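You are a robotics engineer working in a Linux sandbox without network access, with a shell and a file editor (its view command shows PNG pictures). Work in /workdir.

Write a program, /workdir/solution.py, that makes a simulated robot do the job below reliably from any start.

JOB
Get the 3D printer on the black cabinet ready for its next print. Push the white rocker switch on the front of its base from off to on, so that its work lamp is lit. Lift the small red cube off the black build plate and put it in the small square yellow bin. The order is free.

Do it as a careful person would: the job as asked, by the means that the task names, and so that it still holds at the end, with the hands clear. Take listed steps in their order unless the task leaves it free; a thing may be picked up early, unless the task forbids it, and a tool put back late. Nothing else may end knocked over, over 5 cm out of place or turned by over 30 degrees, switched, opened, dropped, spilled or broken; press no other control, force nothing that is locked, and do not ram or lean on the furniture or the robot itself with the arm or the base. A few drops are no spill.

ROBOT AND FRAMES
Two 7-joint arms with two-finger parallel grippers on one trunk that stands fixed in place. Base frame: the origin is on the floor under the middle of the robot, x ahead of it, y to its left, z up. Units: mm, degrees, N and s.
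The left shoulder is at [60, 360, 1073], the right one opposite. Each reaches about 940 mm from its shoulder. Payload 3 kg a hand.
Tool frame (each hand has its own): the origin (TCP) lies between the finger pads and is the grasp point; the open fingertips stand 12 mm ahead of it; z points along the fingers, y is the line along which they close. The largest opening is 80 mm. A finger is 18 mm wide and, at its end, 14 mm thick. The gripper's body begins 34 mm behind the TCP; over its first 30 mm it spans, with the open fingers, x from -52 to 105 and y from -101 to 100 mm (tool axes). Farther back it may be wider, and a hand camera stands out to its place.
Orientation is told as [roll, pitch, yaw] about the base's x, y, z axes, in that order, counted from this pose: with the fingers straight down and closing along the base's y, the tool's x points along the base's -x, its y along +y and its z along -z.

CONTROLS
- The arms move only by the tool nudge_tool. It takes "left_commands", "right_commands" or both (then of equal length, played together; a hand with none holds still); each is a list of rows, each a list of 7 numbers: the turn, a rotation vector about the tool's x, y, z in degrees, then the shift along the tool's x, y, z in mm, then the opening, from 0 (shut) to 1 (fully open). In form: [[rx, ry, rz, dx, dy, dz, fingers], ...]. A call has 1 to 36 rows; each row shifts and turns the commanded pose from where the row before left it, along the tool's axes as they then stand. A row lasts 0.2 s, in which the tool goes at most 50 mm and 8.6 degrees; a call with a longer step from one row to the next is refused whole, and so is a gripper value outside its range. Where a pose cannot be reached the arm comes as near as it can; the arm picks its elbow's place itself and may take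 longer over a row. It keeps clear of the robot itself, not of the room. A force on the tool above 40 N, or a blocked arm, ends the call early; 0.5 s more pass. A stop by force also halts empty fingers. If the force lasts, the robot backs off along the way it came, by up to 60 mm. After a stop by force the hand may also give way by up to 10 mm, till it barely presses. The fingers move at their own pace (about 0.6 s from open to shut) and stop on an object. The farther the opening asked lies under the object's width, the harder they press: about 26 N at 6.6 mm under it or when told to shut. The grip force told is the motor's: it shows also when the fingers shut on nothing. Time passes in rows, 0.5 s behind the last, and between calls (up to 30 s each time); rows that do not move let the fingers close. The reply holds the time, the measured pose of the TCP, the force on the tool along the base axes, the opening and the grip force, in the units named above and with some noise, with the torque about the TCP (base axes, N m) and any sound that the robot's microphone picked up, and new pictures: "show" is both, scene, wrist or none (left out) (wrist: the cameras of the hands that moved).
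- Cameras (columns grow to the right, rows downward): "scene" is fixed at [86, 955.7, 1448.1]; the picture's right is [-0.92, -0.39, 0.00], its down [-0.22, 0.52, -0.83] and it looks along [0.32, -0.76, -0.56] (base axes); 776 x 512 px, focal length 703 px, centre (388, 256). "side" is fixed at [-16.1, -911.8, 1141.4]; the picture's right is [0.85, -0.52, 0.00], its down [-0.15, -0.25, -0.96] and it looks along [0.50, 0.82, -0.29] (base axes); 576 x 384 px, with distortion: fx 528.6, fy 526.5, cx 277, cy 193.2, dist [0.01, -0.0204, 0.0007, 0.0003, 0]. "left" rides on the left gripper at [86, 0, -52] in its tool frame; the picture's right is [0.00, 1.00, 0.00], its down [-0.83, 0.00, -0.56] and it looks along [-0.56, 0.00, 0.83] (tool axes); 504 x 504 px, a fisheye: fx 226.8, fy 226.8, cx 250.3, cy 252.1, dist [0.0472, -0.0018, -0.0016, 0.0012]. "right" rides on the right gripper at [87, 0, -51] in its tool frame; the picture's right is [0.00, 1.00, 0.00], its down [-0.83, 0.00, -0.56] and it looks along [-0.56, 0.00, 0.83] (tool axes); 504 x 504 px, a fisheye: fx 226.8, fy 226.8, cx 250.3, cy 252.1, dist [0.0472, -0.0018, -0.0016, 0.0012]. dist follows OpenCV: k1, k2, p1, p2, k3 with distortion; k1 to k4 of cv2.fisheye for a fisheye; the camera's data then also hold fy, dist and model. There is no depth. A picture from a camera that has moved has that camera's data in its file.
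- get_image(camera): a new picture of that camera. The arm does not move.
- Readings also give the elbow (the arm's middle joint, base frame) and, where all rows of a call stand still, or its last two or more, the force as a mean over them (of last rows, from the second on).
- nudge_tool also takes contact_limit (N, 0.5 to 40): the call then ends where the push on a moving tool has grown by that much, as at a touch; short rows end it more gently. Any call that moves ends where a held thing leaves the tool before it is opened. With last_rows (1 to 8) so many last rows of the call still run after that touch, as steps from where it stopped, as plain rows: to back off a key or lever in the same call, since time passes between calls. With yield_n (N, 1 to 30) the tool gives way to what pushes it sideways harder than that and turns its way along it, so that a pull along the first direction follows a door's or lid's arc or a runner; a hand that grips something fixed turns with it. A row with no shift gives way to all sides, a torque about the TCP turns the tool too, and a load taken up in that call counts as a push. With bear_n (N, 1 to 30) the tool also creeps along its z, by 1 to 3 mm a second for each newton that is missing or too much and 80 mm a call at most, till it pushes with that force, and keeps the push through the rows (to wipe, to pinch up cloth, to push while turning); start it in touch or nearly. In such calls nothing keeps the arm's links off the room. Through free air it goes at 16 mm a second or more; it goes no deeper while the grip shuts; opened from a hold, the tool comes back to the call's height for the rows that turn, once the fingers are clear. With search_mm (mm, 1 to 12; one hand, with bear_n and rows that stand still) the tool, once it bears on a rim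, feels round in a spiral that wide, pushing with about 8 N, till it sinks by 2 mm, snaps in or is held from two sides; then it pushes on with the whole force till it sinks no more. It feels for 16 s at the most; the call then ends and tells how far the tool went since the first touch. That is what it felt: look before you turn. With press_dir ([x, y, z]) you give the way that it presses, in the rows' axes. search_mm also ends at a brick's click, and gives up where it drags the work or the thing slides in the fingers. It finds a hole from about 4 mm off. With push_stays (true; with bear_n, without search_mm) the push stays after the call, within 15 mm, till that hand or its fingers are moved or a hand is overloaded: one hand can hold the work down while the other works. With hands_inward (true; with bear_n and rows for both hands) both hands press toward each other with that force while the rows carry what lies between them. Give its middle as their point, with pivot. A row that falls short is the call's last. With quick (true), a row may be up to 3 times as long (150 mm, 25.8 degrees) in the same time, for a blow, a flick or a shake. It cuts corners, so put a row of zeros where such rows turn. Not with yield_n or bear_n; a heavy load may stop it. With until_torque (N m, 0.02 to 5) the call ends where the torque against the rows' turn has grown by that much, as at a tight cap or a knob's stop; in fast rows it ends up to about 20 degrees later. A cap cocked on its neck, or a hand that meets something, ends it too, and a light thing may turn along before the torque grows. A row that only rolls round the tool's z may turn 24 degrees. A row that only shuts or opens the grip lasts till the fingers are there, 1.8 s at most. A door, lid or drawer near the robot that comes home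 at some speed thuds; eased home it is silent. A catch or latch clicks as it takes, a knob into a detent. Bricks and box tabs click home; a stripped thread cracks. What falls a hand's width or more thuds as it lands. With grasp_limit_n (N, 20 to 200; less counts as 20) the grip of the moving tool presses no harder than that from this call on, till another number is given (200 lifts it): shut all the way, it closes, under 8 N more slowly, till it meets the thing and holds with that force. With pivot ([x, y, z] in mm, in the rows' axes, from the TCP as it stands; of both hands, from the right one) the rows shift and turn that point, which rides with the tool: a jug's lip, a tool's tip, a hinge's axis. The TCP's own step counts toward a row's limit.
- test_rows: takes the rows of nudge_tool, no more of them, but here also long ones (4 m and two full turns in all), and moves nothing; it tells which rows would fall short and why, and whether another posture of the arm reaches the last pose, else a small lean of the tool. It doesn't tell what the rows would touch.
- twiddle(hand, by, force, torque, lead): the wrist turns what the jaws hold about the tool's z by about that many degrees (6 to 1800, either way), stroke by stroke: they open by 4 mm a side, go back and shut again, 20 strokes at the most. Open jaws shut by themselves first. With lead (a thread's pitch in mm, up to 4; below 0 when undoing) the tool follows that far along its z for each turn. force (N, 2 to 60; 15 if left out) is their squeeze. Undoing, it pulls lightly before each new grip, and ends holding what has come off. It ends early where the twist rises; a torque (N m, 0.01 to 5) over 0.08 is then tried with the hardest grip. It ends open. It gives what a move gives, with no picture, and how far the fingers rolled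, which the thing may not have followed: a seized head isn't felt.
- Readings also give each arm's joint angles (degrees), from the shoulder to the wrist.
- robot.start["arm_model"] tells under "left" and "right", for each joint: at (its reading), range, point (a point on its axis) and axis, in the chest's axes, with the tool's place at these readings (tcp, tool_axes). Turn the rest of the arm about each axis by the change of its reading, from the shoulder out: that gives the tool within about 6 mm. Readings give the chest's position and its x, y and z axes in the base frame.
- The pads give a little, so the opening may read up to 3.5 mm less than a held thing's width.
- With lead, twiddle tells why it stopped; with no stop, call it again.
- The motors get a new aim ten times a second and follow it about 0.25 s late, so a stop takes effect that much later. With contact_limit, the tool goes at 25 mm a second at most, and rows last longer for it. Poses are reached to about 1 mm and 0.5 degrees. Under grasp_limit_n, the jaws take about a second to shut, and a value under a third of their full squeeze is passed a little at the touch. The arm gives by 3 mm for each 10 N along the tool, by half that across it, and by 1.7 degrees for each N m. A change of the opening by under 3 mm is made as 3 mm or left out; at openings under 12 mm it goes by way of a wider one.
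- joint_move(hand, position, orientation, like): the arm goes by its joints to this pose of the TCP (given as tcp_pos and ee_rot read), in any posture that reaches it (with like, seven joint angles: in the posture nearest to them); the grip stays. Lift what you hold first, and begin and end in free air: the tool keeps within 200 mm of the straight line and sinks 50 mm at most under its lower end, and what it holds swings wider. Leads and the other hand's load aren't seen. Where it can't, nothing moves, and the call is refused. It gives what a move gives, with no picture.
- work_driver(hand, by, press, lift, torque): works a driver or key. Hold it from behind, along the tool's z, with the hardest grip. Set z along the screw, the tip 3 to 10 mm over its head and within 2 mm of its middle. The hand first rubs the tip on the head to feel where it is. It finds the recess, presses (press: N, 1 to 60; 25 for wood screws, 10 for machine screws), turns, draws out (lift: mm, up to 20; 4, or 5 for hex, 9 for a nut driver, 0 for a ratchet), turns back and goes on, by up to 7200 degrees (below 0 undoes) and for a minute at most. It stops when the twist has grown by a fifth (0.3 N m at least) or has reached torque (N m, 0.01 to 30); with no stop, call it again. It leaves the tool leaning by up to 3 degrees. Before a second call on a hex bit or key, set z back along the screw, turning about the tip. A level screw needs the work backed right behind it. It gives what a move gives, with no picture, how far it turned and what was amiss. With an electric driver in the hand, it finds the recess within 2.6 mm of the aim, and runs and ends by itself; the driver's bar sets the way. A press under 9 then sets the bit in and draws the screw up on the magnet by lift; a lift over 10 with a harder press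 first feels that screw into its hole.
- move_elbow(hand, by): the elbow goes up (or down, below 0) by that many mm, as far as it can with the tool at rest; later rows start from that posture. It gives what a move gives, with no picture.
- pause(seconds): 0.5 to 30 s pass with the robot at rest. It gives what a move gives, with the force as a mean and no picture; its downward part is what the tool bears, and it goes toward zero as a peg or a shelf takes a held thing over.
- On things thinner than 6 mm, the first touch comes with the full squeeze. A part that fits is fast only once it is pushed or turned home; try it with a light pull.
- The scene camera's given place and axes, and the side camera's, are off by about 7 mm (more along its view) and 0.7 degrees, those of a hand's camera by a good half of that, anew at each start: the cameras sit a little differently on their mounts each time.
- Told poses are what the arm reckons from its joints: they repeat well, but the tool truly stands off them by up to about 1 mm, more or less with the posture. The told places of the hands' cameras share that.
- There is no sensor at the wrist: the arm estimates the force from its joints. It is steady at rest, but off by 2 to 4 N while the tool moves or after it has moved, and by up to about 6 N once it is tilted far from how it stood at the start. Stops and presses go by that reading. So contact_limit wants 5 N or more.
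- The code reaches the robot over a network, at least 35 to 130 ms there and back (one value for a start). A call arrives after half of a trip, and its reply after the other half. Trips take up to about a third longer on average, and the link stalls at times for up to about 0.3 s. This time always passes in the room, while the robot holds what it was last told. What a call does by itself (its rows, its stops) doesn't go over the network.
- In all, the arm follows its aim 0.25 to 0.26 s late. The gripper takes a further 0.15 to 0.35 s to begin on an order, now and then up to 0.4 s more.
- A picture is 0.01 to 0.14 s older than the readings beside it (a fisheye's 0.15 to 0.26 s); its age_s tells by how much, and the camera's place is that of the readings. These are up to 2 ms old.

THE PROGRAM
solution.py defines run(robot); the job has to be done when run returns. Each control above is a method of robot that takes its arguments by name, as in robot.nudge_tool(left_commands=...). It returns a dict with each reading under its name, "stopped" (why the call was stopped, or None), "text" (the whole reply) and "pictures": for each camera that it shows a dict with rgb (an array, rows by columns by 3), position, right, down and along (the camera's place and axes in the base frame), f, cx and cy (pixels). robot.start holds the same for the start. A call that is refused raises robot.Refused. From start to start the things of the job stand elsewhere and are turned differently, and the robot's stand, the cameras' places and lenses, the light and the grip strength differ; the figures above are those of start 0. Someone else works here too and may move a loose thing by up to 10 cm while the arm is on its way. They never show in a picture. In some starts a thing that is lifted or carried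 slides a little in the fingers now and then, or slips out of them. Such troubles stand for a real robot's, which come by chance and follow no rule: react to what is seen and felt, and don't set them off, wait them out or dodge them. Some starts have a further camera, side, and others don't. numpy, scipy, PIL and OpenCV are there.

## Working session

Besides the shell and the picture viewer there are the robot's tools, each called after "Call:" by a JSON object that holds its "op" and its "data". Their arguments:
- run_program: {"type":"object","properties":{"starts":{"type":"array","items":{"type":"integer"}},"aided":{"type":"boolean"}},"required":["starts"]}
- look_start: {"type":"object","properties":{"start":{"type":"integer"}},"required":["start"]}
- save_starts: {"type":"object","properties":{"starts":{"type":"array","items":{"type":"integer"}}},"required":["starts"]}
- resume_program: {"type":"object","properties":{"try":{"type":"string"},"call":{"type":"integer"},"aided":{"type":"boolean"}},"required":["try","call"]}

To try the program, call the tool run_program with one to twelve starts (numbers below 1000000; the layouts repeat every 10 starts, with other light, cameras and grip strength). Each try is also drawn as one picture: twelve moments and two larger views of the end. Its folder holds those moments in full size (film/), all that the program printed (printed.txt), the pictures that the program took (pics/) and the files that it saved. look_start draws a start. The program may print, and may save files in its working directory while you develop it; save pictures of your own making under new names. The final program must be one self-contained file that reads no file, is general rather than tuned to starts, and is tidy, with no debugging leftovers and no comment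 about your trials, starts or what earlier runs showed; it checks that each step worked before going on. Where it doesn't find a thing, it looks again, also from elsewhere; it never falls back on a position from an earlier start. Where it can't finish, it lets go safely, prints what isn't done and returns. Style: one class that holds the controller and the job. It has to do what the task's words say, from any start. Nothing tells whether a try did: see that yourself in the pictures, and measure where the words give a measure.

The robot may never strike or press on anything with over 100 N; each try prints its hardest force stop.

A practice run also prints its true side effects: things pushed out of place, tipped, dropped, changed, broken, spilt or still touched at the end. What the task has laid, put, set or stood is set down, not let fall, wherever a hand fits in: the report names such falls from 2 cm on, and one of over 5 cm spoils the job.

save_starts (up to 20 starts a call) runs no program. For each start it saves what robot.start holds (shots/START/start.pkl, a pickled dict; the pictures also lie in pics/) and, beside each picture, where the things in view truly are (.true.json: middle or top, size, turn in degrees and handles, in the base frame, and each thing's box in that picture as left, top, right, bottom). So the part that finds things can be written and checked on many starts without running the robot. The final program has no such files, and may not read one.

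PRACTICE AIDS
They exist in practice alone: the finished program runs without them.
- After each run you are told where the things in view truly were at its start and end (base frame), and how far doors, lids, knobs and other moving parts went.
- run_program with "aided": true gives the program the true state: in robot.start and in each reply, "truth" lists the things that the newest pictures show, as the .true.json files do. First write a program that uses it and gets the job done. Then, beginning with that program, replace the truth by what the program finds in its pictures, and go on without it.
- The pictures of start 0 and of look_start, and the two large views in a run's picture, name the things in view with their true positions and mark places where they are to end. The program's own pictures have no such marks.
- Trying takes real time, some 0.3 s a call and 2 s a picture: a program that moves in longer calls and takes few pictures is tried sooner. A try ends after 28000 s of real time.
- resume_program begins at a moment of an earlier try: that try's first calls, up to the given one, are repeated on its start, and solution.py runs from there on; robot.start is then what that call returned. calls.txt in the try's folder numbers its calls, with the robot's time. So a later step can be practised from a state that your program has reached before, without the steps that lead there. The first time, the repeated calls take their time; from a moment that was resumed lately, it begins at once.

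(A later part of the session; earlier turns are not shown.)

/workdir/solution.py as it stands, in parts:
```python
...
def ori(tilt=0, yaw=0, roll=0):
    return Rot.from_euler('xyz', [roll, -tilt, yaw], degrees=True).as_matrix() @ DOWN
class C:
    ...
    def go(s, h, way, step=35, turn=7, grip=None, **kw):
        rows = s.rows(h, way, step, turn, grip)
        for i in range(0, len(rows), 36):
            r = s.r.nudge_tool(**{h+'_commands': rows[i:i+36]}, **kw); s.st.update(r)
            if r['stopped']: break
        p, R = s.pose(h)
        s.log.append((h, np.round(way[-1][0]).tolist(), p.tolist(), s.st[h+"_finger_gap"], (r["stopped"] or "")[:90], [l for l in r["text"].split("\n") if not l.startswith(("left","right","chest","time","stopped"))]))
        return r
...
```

View /workdir/v/a.png

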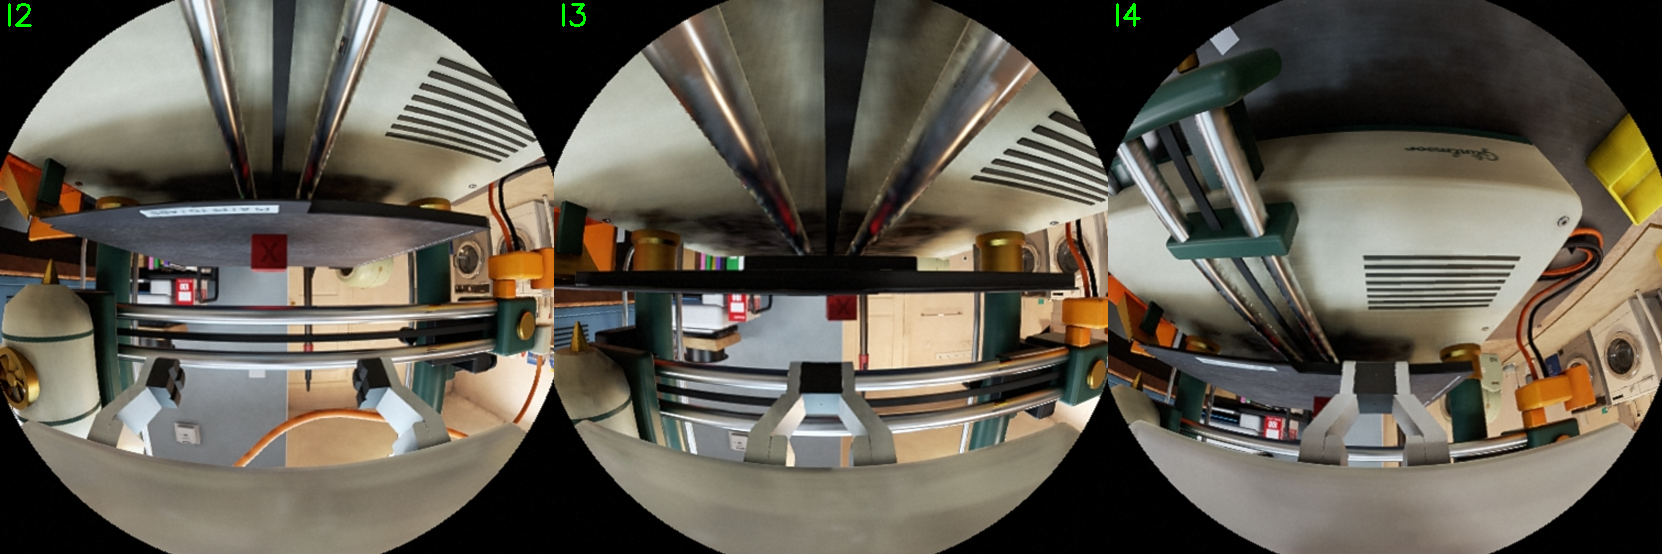

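View /workdir/runs/006_start2/film.png

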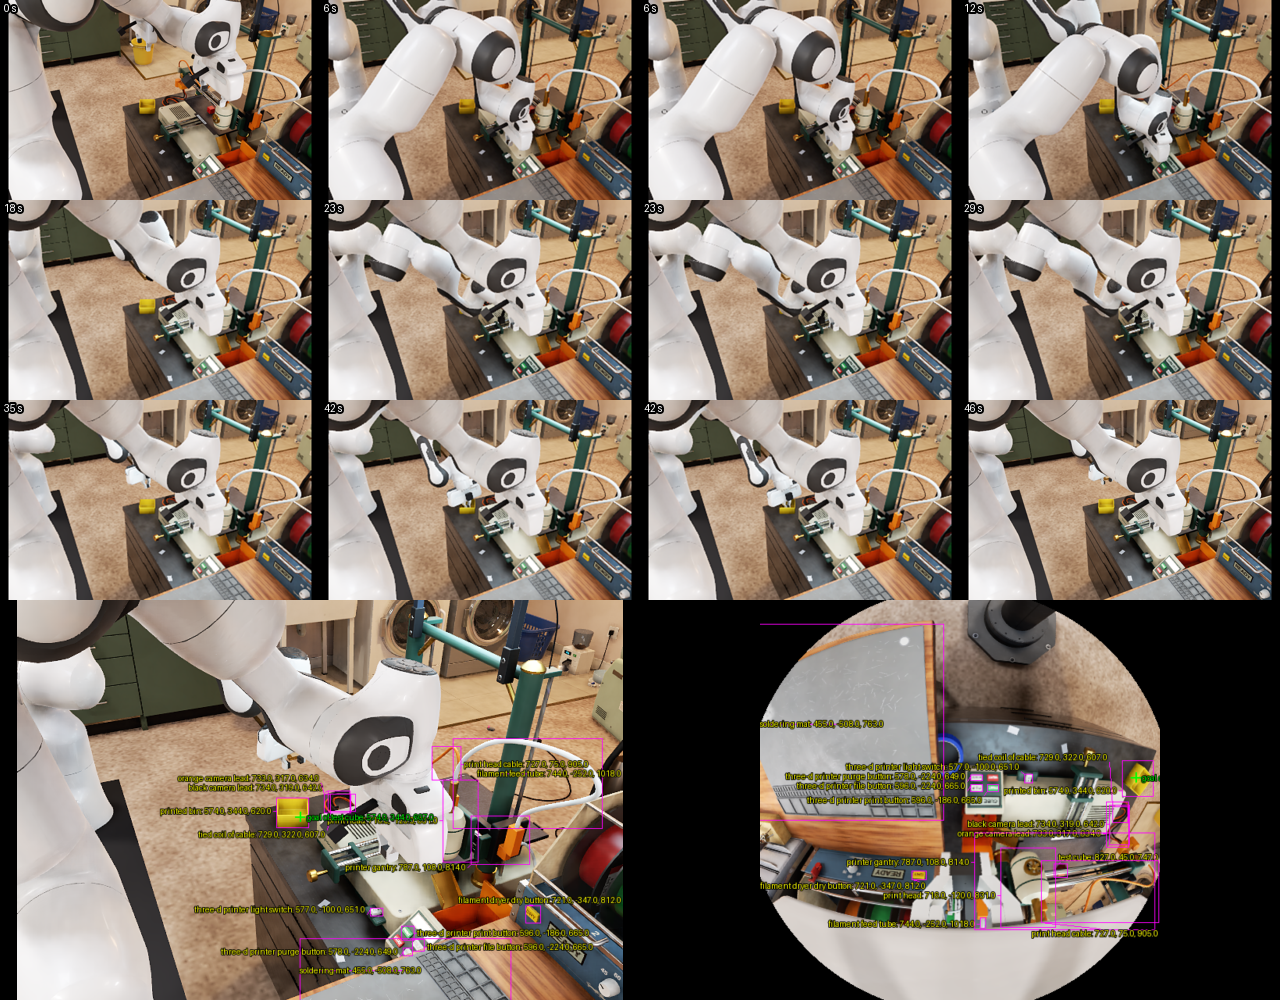

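```bash
cd /workdir; ls; cat geo.py; cat base_ctl.py; cat solution.py; cat show.py
```

```text
base_ctl.py
geo.py
mont.py
pics
runs
shots
show.py
solution.py
start0
t1.py
t2.py
t3.py
t4.py
t5.py
t6.py
tab.py
v
import numpy as np, cv2, pickle
def load(s): return pickle.load(open(f'shots/{s}/start.pkl','rb'))
def proj(c,P):
    P=np.atleast_2d(np.array(P,float))-c['position']
    X=np.stack([P@c['right'],P@c['down'],P@c['along']],1)
    fx=c['f'];fy=c.get('fy',fx)
    if c.get('model')=='fisheye':
        r=np.hypot(X[:,0],X[:,1]);th=np.arctan2(r,X[:,2]);k=c['dist']
        d=th*(1+k[0]*th**2+k[1]*th**4+k[2]*th**6+k[3]*th**8)
        s=d/np.maximum(r,1e-9)
        return np.stack([c['cx']+fx*X[:,0]*s,c['cy']+fy*X[:,1]*s],1)
    x=X[:,0]/X[:,2];y=X[:,1]/X[:,2]
    if 'dist' in c:
        k1,k2,p1,p2,k3=c['dist'];r2=x*x+y*y;f=1+k1*r2+k2*r2**2+k3*r2**3
        x,y=x*f+2*p1*x*y+p2*(r2+2*x*x),y*f+p1*(r2+2*y*y)+2*p2*x*y
    return np.stack([c['cx']+fx*x,c['cy']+fy*y],1)
def rays(c,uv):
    uv=np.atleast_2d(np.array(uv,float));fx=c['f'];fy=c.get('fy',fx)
    x=(uv[:,0]-c['cx'])/fx;y=(uv[:,1]-c['cy'])/fy
    if c.get('model')=='fisheye':
        d=np.hypot(x,y);th=d.copy();k=c['dist']
        for _ in range(20): th=d/(1+k[0]*th**2+k[1]*th**4+k[2]*th**6+k[3]*th**8)
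        s=np.sin(th)/np.maximum(d,1e-9);X=np.stack([x*s,y*s,np.cos(th)],1)
    else:
        X=np.stack([x,y,np.ones_like(x)],1);X/=np.linalg.norm(X,axis=1)[:,None]
    return X@np.array([c['right'],c['down'],c['along']])
def onz(c,uv,z):
    d=rays(c,uv);return c['position']+d*((z-c['position'][2])/d[:,2])[:,None]
import numpy as np, cv2, pickle
from scipy.spatial.transform import Rotation as Rot
DOWN = np.diag([-1.0, 1.0, -1.0])
def ori(tilt=0, yaw=0, roll=0):
    return Rot.from_euler('xyz', [roll, -tilt, yaw], degrees=True).as_matrix() @ DOWN
class C:
    def __init__(s, robot):
        s.r = robot; s.st = dict(robot.start); s.grip = {h: s.st[h+'_finger_gap']/80 for h in ('left','right')}; s.n=0
    def pose(s, h):
        return np.array(s.st[h+'_tcp_pos'], float), Rot.from_euler('xyz', s.st[h+'_ee_rot'], degrees=True).as_matrix() @ DOWN
    def rows(s, h, way, step=35, turn=7, grip=None):
        p, R = s.pose(h); out = []
        if grip is not None: s.grip[h] = grip
        for q, Q in way:
            q = np.array(q, float); rv = Rot.from_matrix(R.T @ Q).as_rotvec(degrees=True)
            n = int(max(1, np.ceil(np.linalg.norm(q-p)/step), np.ceil(np.linalg.norm(rv)/turn)))
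            d = Rot.from_rotvec(rv/n, degrees=True).as_matrix()
            for i in range(n):
                out.append([*map(float, rv/n), *map(float, R.T @ (q-p)/n), float(min(1,s.grip[h]))]); R = R @ d
            p = q
        return out
    def go(s, h, way, step=35, turn=7, grip=None, **kw):
        rows = s.rows(h, way, step, turn, grip)
        for i in range(0, len(rows), 36):
            r = s.r.nudge_tool(**{h+'_commands': rows[i:i+36]}, **kw); s.st.update(r)
            if r['stopped']: break
        p, R = s.pose(h)
        print(h, 'to', np.round(way[-1][0],1), 'at', p, s.st[h+'_ee_rot'], 'F', s.st[h+'_contact_force'], 'gap', s.st[h+'_finger_gap'], 'J', s.st[h+'_joint angles'], 'stop', r['stopped'])
        return r
    def pic(s, cam, name=None):
        r = s.r.get_image(camera=cam); c = r['pictures'][cam]
        s.n += 1
        pickle.dump(c, open(f'p_{name or s.n}.pkl', 'wb')); return c
    def truth(s):
        return {t['name']: t for t in (s.r.start['truth']['things'] if isinstance(s.r.start['truth'], dict) else s.r.start['truth'])}
import numpy as np, cv2, pickle
from scipy.spatial.transform import Rotation as Rot
DOWN = np.diag([-1.0, 1.0, -1.0])
def ori(tilt=0, yaw=0, roll=0):
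    return Rot.from_euler('xyz', [roll, -tilt, yaw], degrees=True).as_matrix() @ DOWN
class C:
    def __init__(s, robot):
        s.r = robot; s.st = dict(robot.start); s.grip = {h: s.st[h+'_finger_gap']/80 for h in ('left','right')}; s.n=0; s.log=[]
    def pose(s, h):
        return np.array(s.st[h+'_tcp_pos'], float), Rot.from_euler('xyz', s.st[h+'_ee_rot'], degrees=True).as_matrix() @ DOWN
    def rows(s, h, way, step=35, turn=7, grip=None):
        p, R = s.pose(h); out = []
        if grip is not None: s.grip[h] = grip
        for q, Q in way:
            q = np.array(q, float); rv = Rot.from_matrix(R.T @ Q).as_rotvec(degrees=True)
            n = int(max(1, np.ceil(np.linalg.norm(q-p)/step), np.ceil(np.linalg.norm(rv)/turn)))
            d = Rot.from_rotvec(rv/n, degrees=True).as_matrix()
            for i in range(n):
                out.append([*map(float, rv/n), *map(float, R.T @ (q-p)/n), float(min(1,s.grip[h]))]); R = R @ d
            p = q
        return out
    def go(s, h, way, step=35, turn=7, grip=None, **kw):
        rows = s.rows(h, way, step, turn, grip)
        for i in range(0, len(rows), 36):
            r = s.r.nudge_tool(**{h+'_commands': rows[i:i+36]}, **kw); s.st.update(r)
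            if r['stopped']: break
        p, R = s.pose(h)
        s.log.append((h, np.round(way[-1][0]).tolist(), p.tolist(), s.st[h+"_finger_gap"], (r["stopped"] or "")[:90], [l for l in r["text"].split("\n") if not l.startswith(("left","right","chest","time","stopped"))]))
        return r
    def pic(s, cam, name=None):
        r = s.r.get_image(camera=cam); c = r['pictures'][cam]
        s.n += 1
        pickle.dump(c, open(f'p_{name or s.n}.pkl', 'wb')); return c
    def truth(s):
        return {t['name']: t for t in (s.r.start['truth']['things'] if isinstance(s.r.start['truth'], dict) else s.r.start['truth'])}
def run(robot):
    c = C(robot)
    T = c.truth(); sw = np.array(T['three-d printer light switch']['pivot'])
    def see(h, name):
        r = robot.get_image(camera=h); pickle.dump(r['pictures'][h], open(f'p_{name}.pkl','wb'))
        for t in r['truth']: T[t['name']] = t
        c.log.append((name, T['test cube']['centre'], T['test cube']['yaw'], T['printed bin']['centre'], T['printed bin']['yaw'], T['three-d printer light switch']['now']))
    c.go('right', [([500,-200,960], ori(15))]); c.go('left', [([500,200,960], ori(15))]); see('right','sr'); see('left','sl')
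    c.go('right', [(sw+[-15,0,150], ori())]); see('right','a0')
    R = ori(-8)
    c.go('right', [(sw+[0,0,80], R)], grip=0); see('right','a1')
    c.go('right', [(sw+[-5,0,45], R)], step=10); see('right','a2')
    c.go('right', [(sw+[-4.5,0,25], R)], step=4)
    c.go('right', [(sw+[-3,0,13], R)], step=1.5, contact_limit=14)
    c.go('right', [(sw+[-5,0,45], R)], step=10); see('right','a3')
    c.go('right', [(sw+[-40,0,150], ori()), ([480,-260,960], ori())])
    cu = np.array(T['test cube']['centre']); R = ori(53)
    c.go('left', [(cu+[-170,40,190], ori(25))]); see('left','l0')
    cu = np.array(T['test cube']['centre'])
    c.go('left', [(cu+[-110,0,130], R)]); see('left','l1')
    c.go('left', [(cu+[-85,0,70], R)]); see('left','l2')
    cu = np.array(T['test cube']['centre'])
    c.go('left', [(cu+[-45,0,22], R)], grip=.6, step=15)
    c.go('left', [(cu+[-11,0,8], R)], step=5, contact_limit=8)
    r = robot.nudge_tool(left_commands=[[0,0,0,0,0,0,0]]*2); c.st.update(r); c.grip['left']=0
    c.go('left', [(cu+[-15,0,14], R),(cu+[-60,0,28], R)], step=8); see('left','l3')
    c.go('left', [(cu+[-120,0,35], ori(45)), (cu+[-130,80,10], ori(20))], step=20); see('left','l4')
    b = np.array(T['printed bin']['centre']); R = ori(20,-75)
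    c.go('left', [([b[0],b[1],750], R)], step=20); see('left','l5')
    b = np.array(T['printed bin']['centre'])
    c.go('left', [([b[0],b[1],680], R)], step=10); see('left','l6')
    c.go('left', [([b[0],b[1],620], R)], step=3, contact_limit=6); see('left','l7')
    r = robot.nudge_tool(left_commands=[[0,0,0,0,0,0,.43]]*2); c.st.update(r); c.grip['left']=.43
    c.go('left', [([b[0],b[1],780], ori(0,-75))], step=15); see('left','l8')
    open('log.txt','w').write('\n'.join(map(str,c.log)))
import sys, pickle, numpy as np, cv2
def show(run,names,out,n=3,sc=1.3):
    ims=[]
    for k in names:
        im=pickle.load(open(f'{run}/p_{k}.pkl','rb'))['rgb'][:,:,::-1].copy()
        im=cv2.resize(im,None,fx=sc,fy=sc,interpolation=cv2.INTER_CUBIC); cv2.putText(im,k,(5,25),0,1,(0,255,0),2); ims.append(im)
    H=max(i.shape[0] for i in ims);W=max(i.shape[1] for i in ims)
    ims=[cv2.copyMakeBorder(i,0,H-i.shape[0],0,W-i.shape[1],0) for i in ims]
    while len(ims)%n: ims.append(np.zeros_like(ims[0]))
    cv2.imwrite(out,np.vstack([np.hstack(ims[i:i+n]) for i in range(0,len(ims),n)]))
if __name__=='__main__': show(sys.argv[1],sys.argv[2].split(','),sys.argv[3],int(sys.argv[4]) if len(sys.argv)>4 else 3,float(sys.argv[5]) if len(sys.argv)>5 else 1.3)
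```

```bash
cd /workdir; ls runs runs/006_start2; cat runs/006_start2/calls.txt; cat runs/006_start2/log.txt | cut -c1-400
```

```text
runs:
002_start0
003_start10
004_start1
005_start1
006_start2
006_start3
006_start4
006_start5
006_start6
006_start7
006_start8
006_start9

runs/006_start2:
calls.txt
film
film.png
log.txt
p_a0.pkl
p_a1.pkl
p_a2.pkl
p_a3.pkl
p_l0.pkl
p_l1.pkl
p_l2.pkl
p_l3.pkl
p_l4.pkl
p_l5.pkl
p_l6.pkl
p_l7.pkl
p_l8.pkl
p_sl.pkl
p_sr.pkl
pics
printed.txt
solution.py
1 1.2 s nudge_tool
2 2.4 s nudge_tool
3 2.5 s get_image
4 2.7 s get_image
5 4.5 s nudge_tool
6 4.5 s get_image
7 6.2 s nudge_tool
8 6.3 s get_image
9 7.7 s nudge_tool
10 7.8 s get_image
11 9.6 s nudge_tool
12 12.0 s nudge_tool
13 13.2 s nudge_tool
14 13.3 s get_image
15 16.1 s nudge_tool
16 17.6 s nudge_tool
17 17.7 s get_image
18 20.7 s nudge_tool
19 20.8 s get_image
20 21.8 s nudge_tool
21 21.9 s get_image
22 23.5 s nudge_tool
23 25.7 s nudge_tool
24 27.3 s nudge_tool
25 29.2 s nudge_tool
26 29.3 s get_image
27 31.7 s nudge_tool
28 31.8 s get_image
29 34.8 s nudge_tool
30 34.9 s get_image
31 37.1 s nudge_tool
32 37.2 s get_image
33 41.8 s nudge_tool
34 41.9 s get_image
35 43.4 s nudge_tool
36 46.2 s nudge_tool
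37 46.3 s get_image
('right', [500, -200, 960], [500.0, -199.8, 960.3], 80.2, '', [])
('left', [500, 200, 960], [499.6, 200.1, 960.4], 80.2, '', [])
('sr', [763.0, 30.0, 747.0], -90.0, [578.0, 340.0, 620.0], -114.0, -12.0)
('sl', [763.0, 30.0, 747.0], -90.0, [578.0, 340.0, 620.0], -114.0, -12.0)
('right', [561.0, -100.0, 798.0], [562.1, -100.4, 796.8], 80.2, '', [])
('a0', [763.0, 30.0, 747.0], -90.0, [578.0, 340.0, 620.0], -114.0, -12.0)
('right', [576.0, -100.0, 728.0], [575.2, -100.7, 728.4], 0.0, '', [])
('a1', [763.0, 30.0, 747.0], -90.0, [578.0, 340.0, 620.0], -114.0, -12.0)
('right', [571.0, -100.0, 693.0], [571.9, -99.7, 693.7], 0.0, '', [])
('a2', [763.0, 30.0, 747.0], -90.0, [578.0, 340.0, 620.0], -114.0, -12.0)
('right', [572.0, -100.0, 673.0], [570.9, -100.0, 672.7], 0.0, '', [])
('right', [573.0, -100.0, 661.0], [573.3, -99.5, 668.0], 0.0, 'stopped in row 8 (right hand): the force on the tool changed by as much as was asked; the ', ['heard: click'])
('right', [571.0, -100.0, 693.0], [570.1, -100.1, 692.0], 0.0, '', [])
('a3', [763.0, 30.0, 747.0], -90.0, [578.0, 340.0, 620.0], -114.0, 12.0)
('right', [480, -260, 960], [479.9, -259.4, 959.9], 0.0, '', [])
('left', [593.0, 70.0, 937.0], [592.4, 69.7, 936.5], 80.2, '', [])
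('l0', [763.0, 30.0, 747.0], -90.0, [578.0, 340.0, 620.0], -114.0, 12.0)
('left', [653.0, 30.0, 877.0], [653.6, 29.4, 878.0], 80.2, '', [])
('l1', [763.0, 30.0, 747.0], -90.0, [578.0, 340.0, 620.0], -114.0, 12.0)
('left', [678.0, 30.0, 817.0], [677.4, 30.4, 816.2], 80.2, '', [])
('l2', [763.0, 30.0, 747.0], -90.0, [578.0, 340.0, 620.0], -114.0, 12.0)
('left', [718.0, 30.0, 769.0], [718.8, 29.6, 769.5], 47.9, '', [])
('left', [752.0, 30.0, 755.0], [752.2, 31.0, 755.6], 47.9, '', [])
('left', [703.0, 30.0, 775.0], [703.0, 30.6, 775.3], 0.0, '', [])
('l3', [827.0, 45.0, 747.0], -96.0, [578.0, 340.0, 620.0], -114.0, 12.0)
('left', [633.0, 110.0, 757.0], [633.1, 108.2, 757.9], 0.0, '', [])
('l4', [827.0, 45.0, 747.0], -96.0, [578.0, 340.0, 620.0], -114.0, 12.0)
('left', [578.0, 340.0, 750.0], [577.8, 341.0, 750.8], 0.0, '', [])
('l5', [827.0, 45.0, 747.0], -96.0, [578.0, 340.0, 620.0], -114.0, 12.0)
('left', [578.0, 340.0, 680.0], [577.7, 340.4, 678.5], 0.0, '', [])
('l6', [827.0, 45.0, 747.0], -96.0, [578.0, 340.0, 620.0], -114.0, 12.0)
('left', [578.0, 340.0, 620.0], [578.0, 340.0, 619.3], 0.0, '', [])
('l7', [827.0, 45.0, 747.0], -96.0, [578.0, 340.0, 620.0], -114.0, 12.0)
('left', [578.0, 340.0, 780.0], [577.4, 341.5, 779.3], 33.8, '', [])
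('l8', [827.0, 45.0, 747.0], -96.0, [574.0, 344.0, 620.0], -112.0, 12.0)
```

```bash
cd /workdir; cp solution.py aided1.py; python - <<'E'
src=open('aided1.py').read()
head=src[:src.index('def run(robot)')]
open('head.py','w').write(head)
open('solution.py','w').write(head+'''
def run(robot):
    c = C(robot); T={}
    def see(h, name):
        r = robot.get_image(camera=h); pickle.dump(r['pictures'][h], open(f'p_{name}.pkl','wb'))
        for t in r['truth']: T[t['name']] = t
        print(name, r['time_s'], T.get('test cube',{}).get('centre'), T.get('test cube',{}).get('yaw'), r['left_tcp_pos'], r['left_finger_gap'])
    see('left','l2')
    cu = np.array([763,30,747.]); R=ori(53)
    c.go('left', [(cu+[-45,0,22], R)], grip=.6, step=15); see('left','m1')
    c.go('left', [(cu+[-11,0,8], R)], step=5, contact_limit=8); see('left','m2')
    r = robot.nudge_tool(left_commands=[[0,0,0,0,0,0,0]]*2); c.st.update(r); c.grip['left']=0; print(r['text']); see('left','m3')
    c.go('left', [(cu+[-15,0,14], R),(cu+[-60,0,28], R)], step=8); see('left','m4')
''')
E
```

```text
(no output)
```

Call:
{"op": "resume_program", "data": {"try": "006_start2", "call": 20, "aided": true}}

```text
start 2: the program crashed; ended at 22 s after 1 calls; force stops 0; side effects: none; picture: runs/007_start2/film.png
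truly, at the start (base frame, mm): three-d printer light switch middle [575.0, -100.0, 651.0], turned to -12.0 degrees (shut -12.0, open 12.0); test cube middle [763.0, 30.0, 747.0], turned -90.0 degrees; printed bin middle [578.0, 340.0, 620.0], turned -114.0 degrees; filament feed tube middle [744.0, -252.0, 1018.0]; print head middle [716.0, -120.0, 831.0], slid to -0.0 (shut -14.0, open 280.0); print head cable middle [727.0, 75.0, 905.0]; filament dryer dry button middle [721.0, -347.0, 812.0], slid to -0.0 (shut 0.0, open 3.0); three-d printer file button middle [596.0, -224.0, 665.0], slid to -0.0 (shut 0.0, open 3.0); three-d printer print button middle [596.0, -186.0, 665.0], slid to -0.0 (shut 0.0, open 3.0); printer gantry middle [787.0, 108.0, 814.0], slid to -0.0 (shut -16.0, open 240.0); three-d printer purge button middle [578.0, -224.0, 649.0], slid to -0.0 (shut 0.0, open 3.0); three-d printer heat button middle [578.0, -186.0, 649.0], slid to -0.0 (shut 0.0, open 3.0); filament spool middle [885.0, -362.0, 879.0], turned -172.0 degrees; filament dryer heat dial middle [716.0, -507.0, 812.0], turned to 0.0 degrees (shut 0.0, open 120.0); soldering mat middle [455.0, -508.0, 763.0], turned -89.0 degrees; three-d printer belt knob middle [491.0, 34.0, 672.0], turned to 135.0 degrees (shut 0.0, open 270.0)
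truly, at the end (base frame, mm): three-d printer light switch middle [577.0, -100.0, 651.0], turned to 12.0 degrees (shut -12.0, open 12.0); test cube middle [763.0, 30.0, 747.0], turned -90.0 degrees; printed bin middle [578.0, 340.0, 620.0], turned -114.0 degrees; print head cable middle [727.0, 75.0, 905.0]; printer gantry middle [787.0, 108.0, 814.0], slid to -0.0 (shut -16.0, open 240.0); print head middle [716.0, -120.0, 831.0], slid to -0.0 (shut -14.0, open 280.0); build plate middle [844.0, 30.0, 733.0], turned -90.0 degrees; print bed middle [857.0, 31.0, 725.0], slid to 0.0 (shut 0.0, open 270.0); three-d printer belt knob middle [491.0, 34.0, 672.0], turned to 135.0 degrees (shut 0.0, open 270.0); three-d printer power switch middle [650.0, 236.0, 646.0], turned to 12.0 degrees (shut -12.0, open 12.0); filament feed tube middle [744.0, -252.0, 1018.0]; tape scrap middle [511.0, 11.0, 600.0], turned -65.0 degrees; three-d printer print button middle [596.0, -186.0, 665.0], slid to -0.0 (shut 0.0, open 3.0); three-d printer heat button middle [578.0, -186.0, 649.0], slid to -0.0 (shut 0.0, open 3.0); filament dryer dry button middle [721.0, -347.0, 812.0], slid to -0.0 (shut 0.0, open 3.0); black cabinet top drawer middle [664.0, 37.0, 520.0], slid to 0.0 (shut 0.0, open 360.0)
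truly, parts that move: three-d printer light switch turns from -12 (shut) to 12 (open) degrees: -12 at the start, -12 to 12 on the way, 12 at the end; print head slides from -14 (shut) to 280 (open) mm: -0 at the start, -0 to -0 on the way, -0 at the end; filament dryer dry button slides from 0 (shut) to 3 (open) mm: -0 at the start, -0 to -0 on the way, -0 at the end; three-d printer file button slides from 0 (shut) to 3 (open) mm: -0 at the start, -0 to -0 on the way, -0 at the end; three-d printer print button slides from 0 (shut) to 3 (open) mm: -0 at the start, -0 to -0 on the way, -0 at the end; printer gantry slides from -16 (shut) to 240 (open) mm: -0 at the start, -0 to -0 on the way, -0 at the end; three-d printer purge button slides from 0 (shut) to 3 (open) mm: -0 at the start, -0 to -0 on the way, -0 at the end; three-d printer heat button slides from 0 (shut) to 3 (open) mm: -0 at the start, -0 to -0 on the way, -0 at the end
Traceback (most recent call last):
  File "solution.py", line 43, in run
    see('left','l2')
    ~~~^^^^^^^^^^^^^
  File "solution.py", line 42, in see
    print(name, r['time_s'], T.get('test cube',{}).get('centre'), T.get('test cube',{}).get('yaw'), r['left_tcp_pos'], r['left_finger_gap'])
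                ~^^^^^^^^^^
KeyError: 'time_s'
```

```bash
cd /workdir; sed -i "s/r\['time_s'\], //; s/, r\['left_tcp_pos'\], r\['left_finger_gap'\])/, c.st['left_tcp_pos'], c.st['left_finger_gap'], list(r.keys()) if name=='l2' else '')/" solution.py; tail -14 solution.py
```

```text
        return {t['name']: t for t in (s.r.start['truth']['things'] if isinstance(s.r.start['truth'], dict) else s.r.start['truth'])}

def run(robot):
    c = C(robot); T={}
    def see(h, name):
        r = robot.get_image(camera=h); pickle.dump(r['pictures'][h], open(f'p_{name}.pkl','wb'))
        for t in r['truth']: T[t['name']] = t
        print(name, T.get('test cube',{}).get('centre'), T.get('test cube',{}).get('yaw'), c.st['left_tcp_pos'], c.st['left_finger_gap'], list(r.keys()) if name=='l2' else '')
    see('left','l2')
    cu = np.array([763,30,747.]); R=ori(53)
    c.go('left', [(cu+[-45,0,22], R)], grip=.6, step=15); see('left','m1')
    c.go('left', [(cu+[-11,0,8], R)], step=5, contact_limit=8); see('left','m2')
    r = robot.nudge_tool(left_commands=[[0,0,0,0,0,0,0]]*2); c.st.update(r); c.grip['left']=0; print(r['text']); see('left','m3')
    c.go('left', [(cu+[-15,0,14], R),(cu+[-60,0,28], R)], step=8); see('left','m4')
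```

Call:
{"op": "resume_program", "data": {"try": "006_start2", "call": 20, "aided": true}}

```text
start 2: the program ran to its end; ended at 30 s after 9 calls; force stops 0; side effects: cube was dragged, not carried; picture: runs/008_start2/film.png
truly, at the start (base frame, mm): three-d printer light switch middle [575.0, -100.0, 651.0], turned to -12.0 degrees (shut -12.0, open 12.0); test cube middle [763.0, 30.0, 747.0], turned -90.0 degrees; printed bin middle [578.0, 340.0, 620.0], turned -114.0 degrees; filament feed tube middle [744.0, -252.0, 1018.0]; print head middle [716.0, -120.0, 831.0], slid to -0.0 (shut -14.0, open 280.0); print head cable middle [727.0, 75.0, 905.0]; filament dryer dry button middle [721.0, -347.0, 812.0], slid to -0.0 (shut 0.0, open 3.0); three-d printer file button middle [596.0, -224.0, 665.0], slid to -0.0 (shut 0.0, open 3.0); three-d printer print button middle [596.0, -186.0, 665.0], slid to -0.0 (shut 0.0, open 3.0); printer gantry middle [787.0, 108.0, 814.0], slid to -0.0 (shut -16.0, open 240.0); three-d printer purge button middle [578.0, -224.0, 649.0], slid to -0.0 (shut 0.0, open 3.0); three-d printer heat button middle [578.0, -186.0, 649.0], slid to -0.0 (shut 0.0, open 3.0); filament spool middle [885.0, -362.0, 879.0], turned -172.0 degrees; filament dryer heat dial middle [716.0, -507.0, 812.0], turned to 0.0 degrees (shut 0.0, open 120.0); soldering mat middle [455.0, -508.0, 763.0], turned -89.0 degrees; three-d printer belt knob middle [491.0, 34.0, 672.0], turned to 135.0 degrees (shut 0.0, open 270.0)
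truly, at the end (base frame, mm): three-d printer light switch middle [577.0, -100.0, 651.0], turned to 12.0 degrees (shut -12.0, open 12.0); test cube middle [827.0, 45.0, 747.0], turned -96.0 degrees; printed bin middle [578.0, 340.0, 620.0], turned -114.0 degrees; printer gantry middle [787.0, 108.0, 814.0], slid to -0.0 (shut -16.0, open 240.0); print head cable middle [727.0, 75.0, 905.0]; build plate middle [844.0, 30.0, 733.0], turned -90.0 degrees; print head middle [716.0, -120.0, 831.0], slid to -0.0 (shut -14.0, open 280.0); print bed middle [857.0, 31.0, 725.0], slid to 0.0 (shut 0.0, open 270.0); three-d printer belt knob middle [491.0, 34.0, 672.0], turned to 135.0 degrees (shut 0.0, open 270.0); three-d printer power switch middle [650.0, 236.0, 646.0], turned to 12.0 degrees (shut -12.0, open 12.0); black cabinet top drawer middle [664.0, 37.0, 520.0], slid to 0.0 (shut 0.0, open 360.0); tape scrap middle [511.0, 11.0, 600.0], turned -65.0 degrees; three-d printer print button middle [596.0, -186.0, 665.0], slid to -0.0 (shut 0.0, open 3.0); filament feed tube middle [744.0, -252.0, 1018.0]; three-d printer heat button middle [578.0, -186.0, 649.0], slid to -0.0 (shut 0.0, open 3.0); purge bin middle [725.0, -212.0, 660.0], turned -90.0 degrees
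truly, parts that move: three-d printer light switch turns from -12 (shut) to 12 (open) degrees: -12 at the start, -12 to 12 on the way, 12 at the end; print head slides from -14 (shut) to 280 (open) mm: -0 at the start, -0 to -0 on the way, -0 at the end; filament dryer dry button slides from 0 (shut) to 3 (open) mm: -0 at the start, -0 to -0 on the way, -0 at the end; three-d printer file button slides from 0 (shut) to 3 (open) mm: -0 at the start, -0 to -0 on the way, -0 at the end; three-d printer print button slides from 0 (shut) to 3 (open) mm: -0 at the start, -0 to -0 on the way, -0 at the end; printer gantry slides from -16 (shut) to 240 (open) mm: -0 at the start, -0 to -0 on the way, -0 at the end; three-d printer purge button slides from 0 (shut) to 3 (open) mm: -0 at the start, -0 to -0 on the way, -0 at the end; three-d printer heat button slides from 0 (shut) to 3 (open) mm: -0 at the start, -0 to -0 on the way, -0 at the end
l2 [763.0, 30.0, 747.0] -90.0 [677.5, 30.1, 816.3] 80.2 ['stopped', 'text', 'taken', 'truth', 'pictures']
m1 [825.0, 44.0, 747.0] -95.0 [717.9, 30.6, 769.2] 47.9 
m2 [827.0, 45.0, 747.0] -96.0 [752.9, 29.8, 755.5] 47.9 
time_s: 27.3
left_tcp_pos: [753.2, 30.0, 755.8]
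left_ee_rot: [0.4, -53.2, -0.3]
left_contact_force: [0.2, 0.6, 2.4]
left_mean force: [0.33, 0.44, 2.23]
left_wrist_torque: [-0.15, -0.02, -0.17]
left_finger_gap: 0.0
left_grasp_force: 19.6
left_joint angles: [64.8, 77.6, -49.4, 92.1, -6.7, -13.8, 71.2]
left_elbow: [253.0, 96.9, 1088.0]
right_tcp_pos: [480.3, -259.5, 960.0]
right_ee_rot: [-0.1, 0.2, -0.2]
right_contact_force: [1.4, 0.0, -0.3]
right_mean force: [1.45, 0.07, -0.29]
right_wrist_torque: [0.03, 0.05, -0.03]
right_finger_gap: 0.0
right_grasp_force: 18.1
right_joint angles: [4.2, -9.9, 9.4, 147.9, 2.3, 42.1, 12.0]
right_elbow: [85.0, -345.0, 1398.0]
left joints allow a turn about the tool's z of: [360.0, -140.0]
chest position: [0.0, 0.1, 1073.0]
chest axes: [[1.0, 0.0, 0.0], [0.0, 1.0, 0.0], [0.0, 0.0, 1.0]]
m3 [827.0, 45.0, 747.0] -96.0 [753.2, 30.0, 755.8] 0.0 
m4 [827.0, 45.0, 747.0] -96.0 [702.4, 30.6, 774.5] 0.0
```

```bash
cd /workdir; python show.py runs/008_start2 l2,m1,m2,m4 v/a.png 2 1.3
```

```text
(no output)
```

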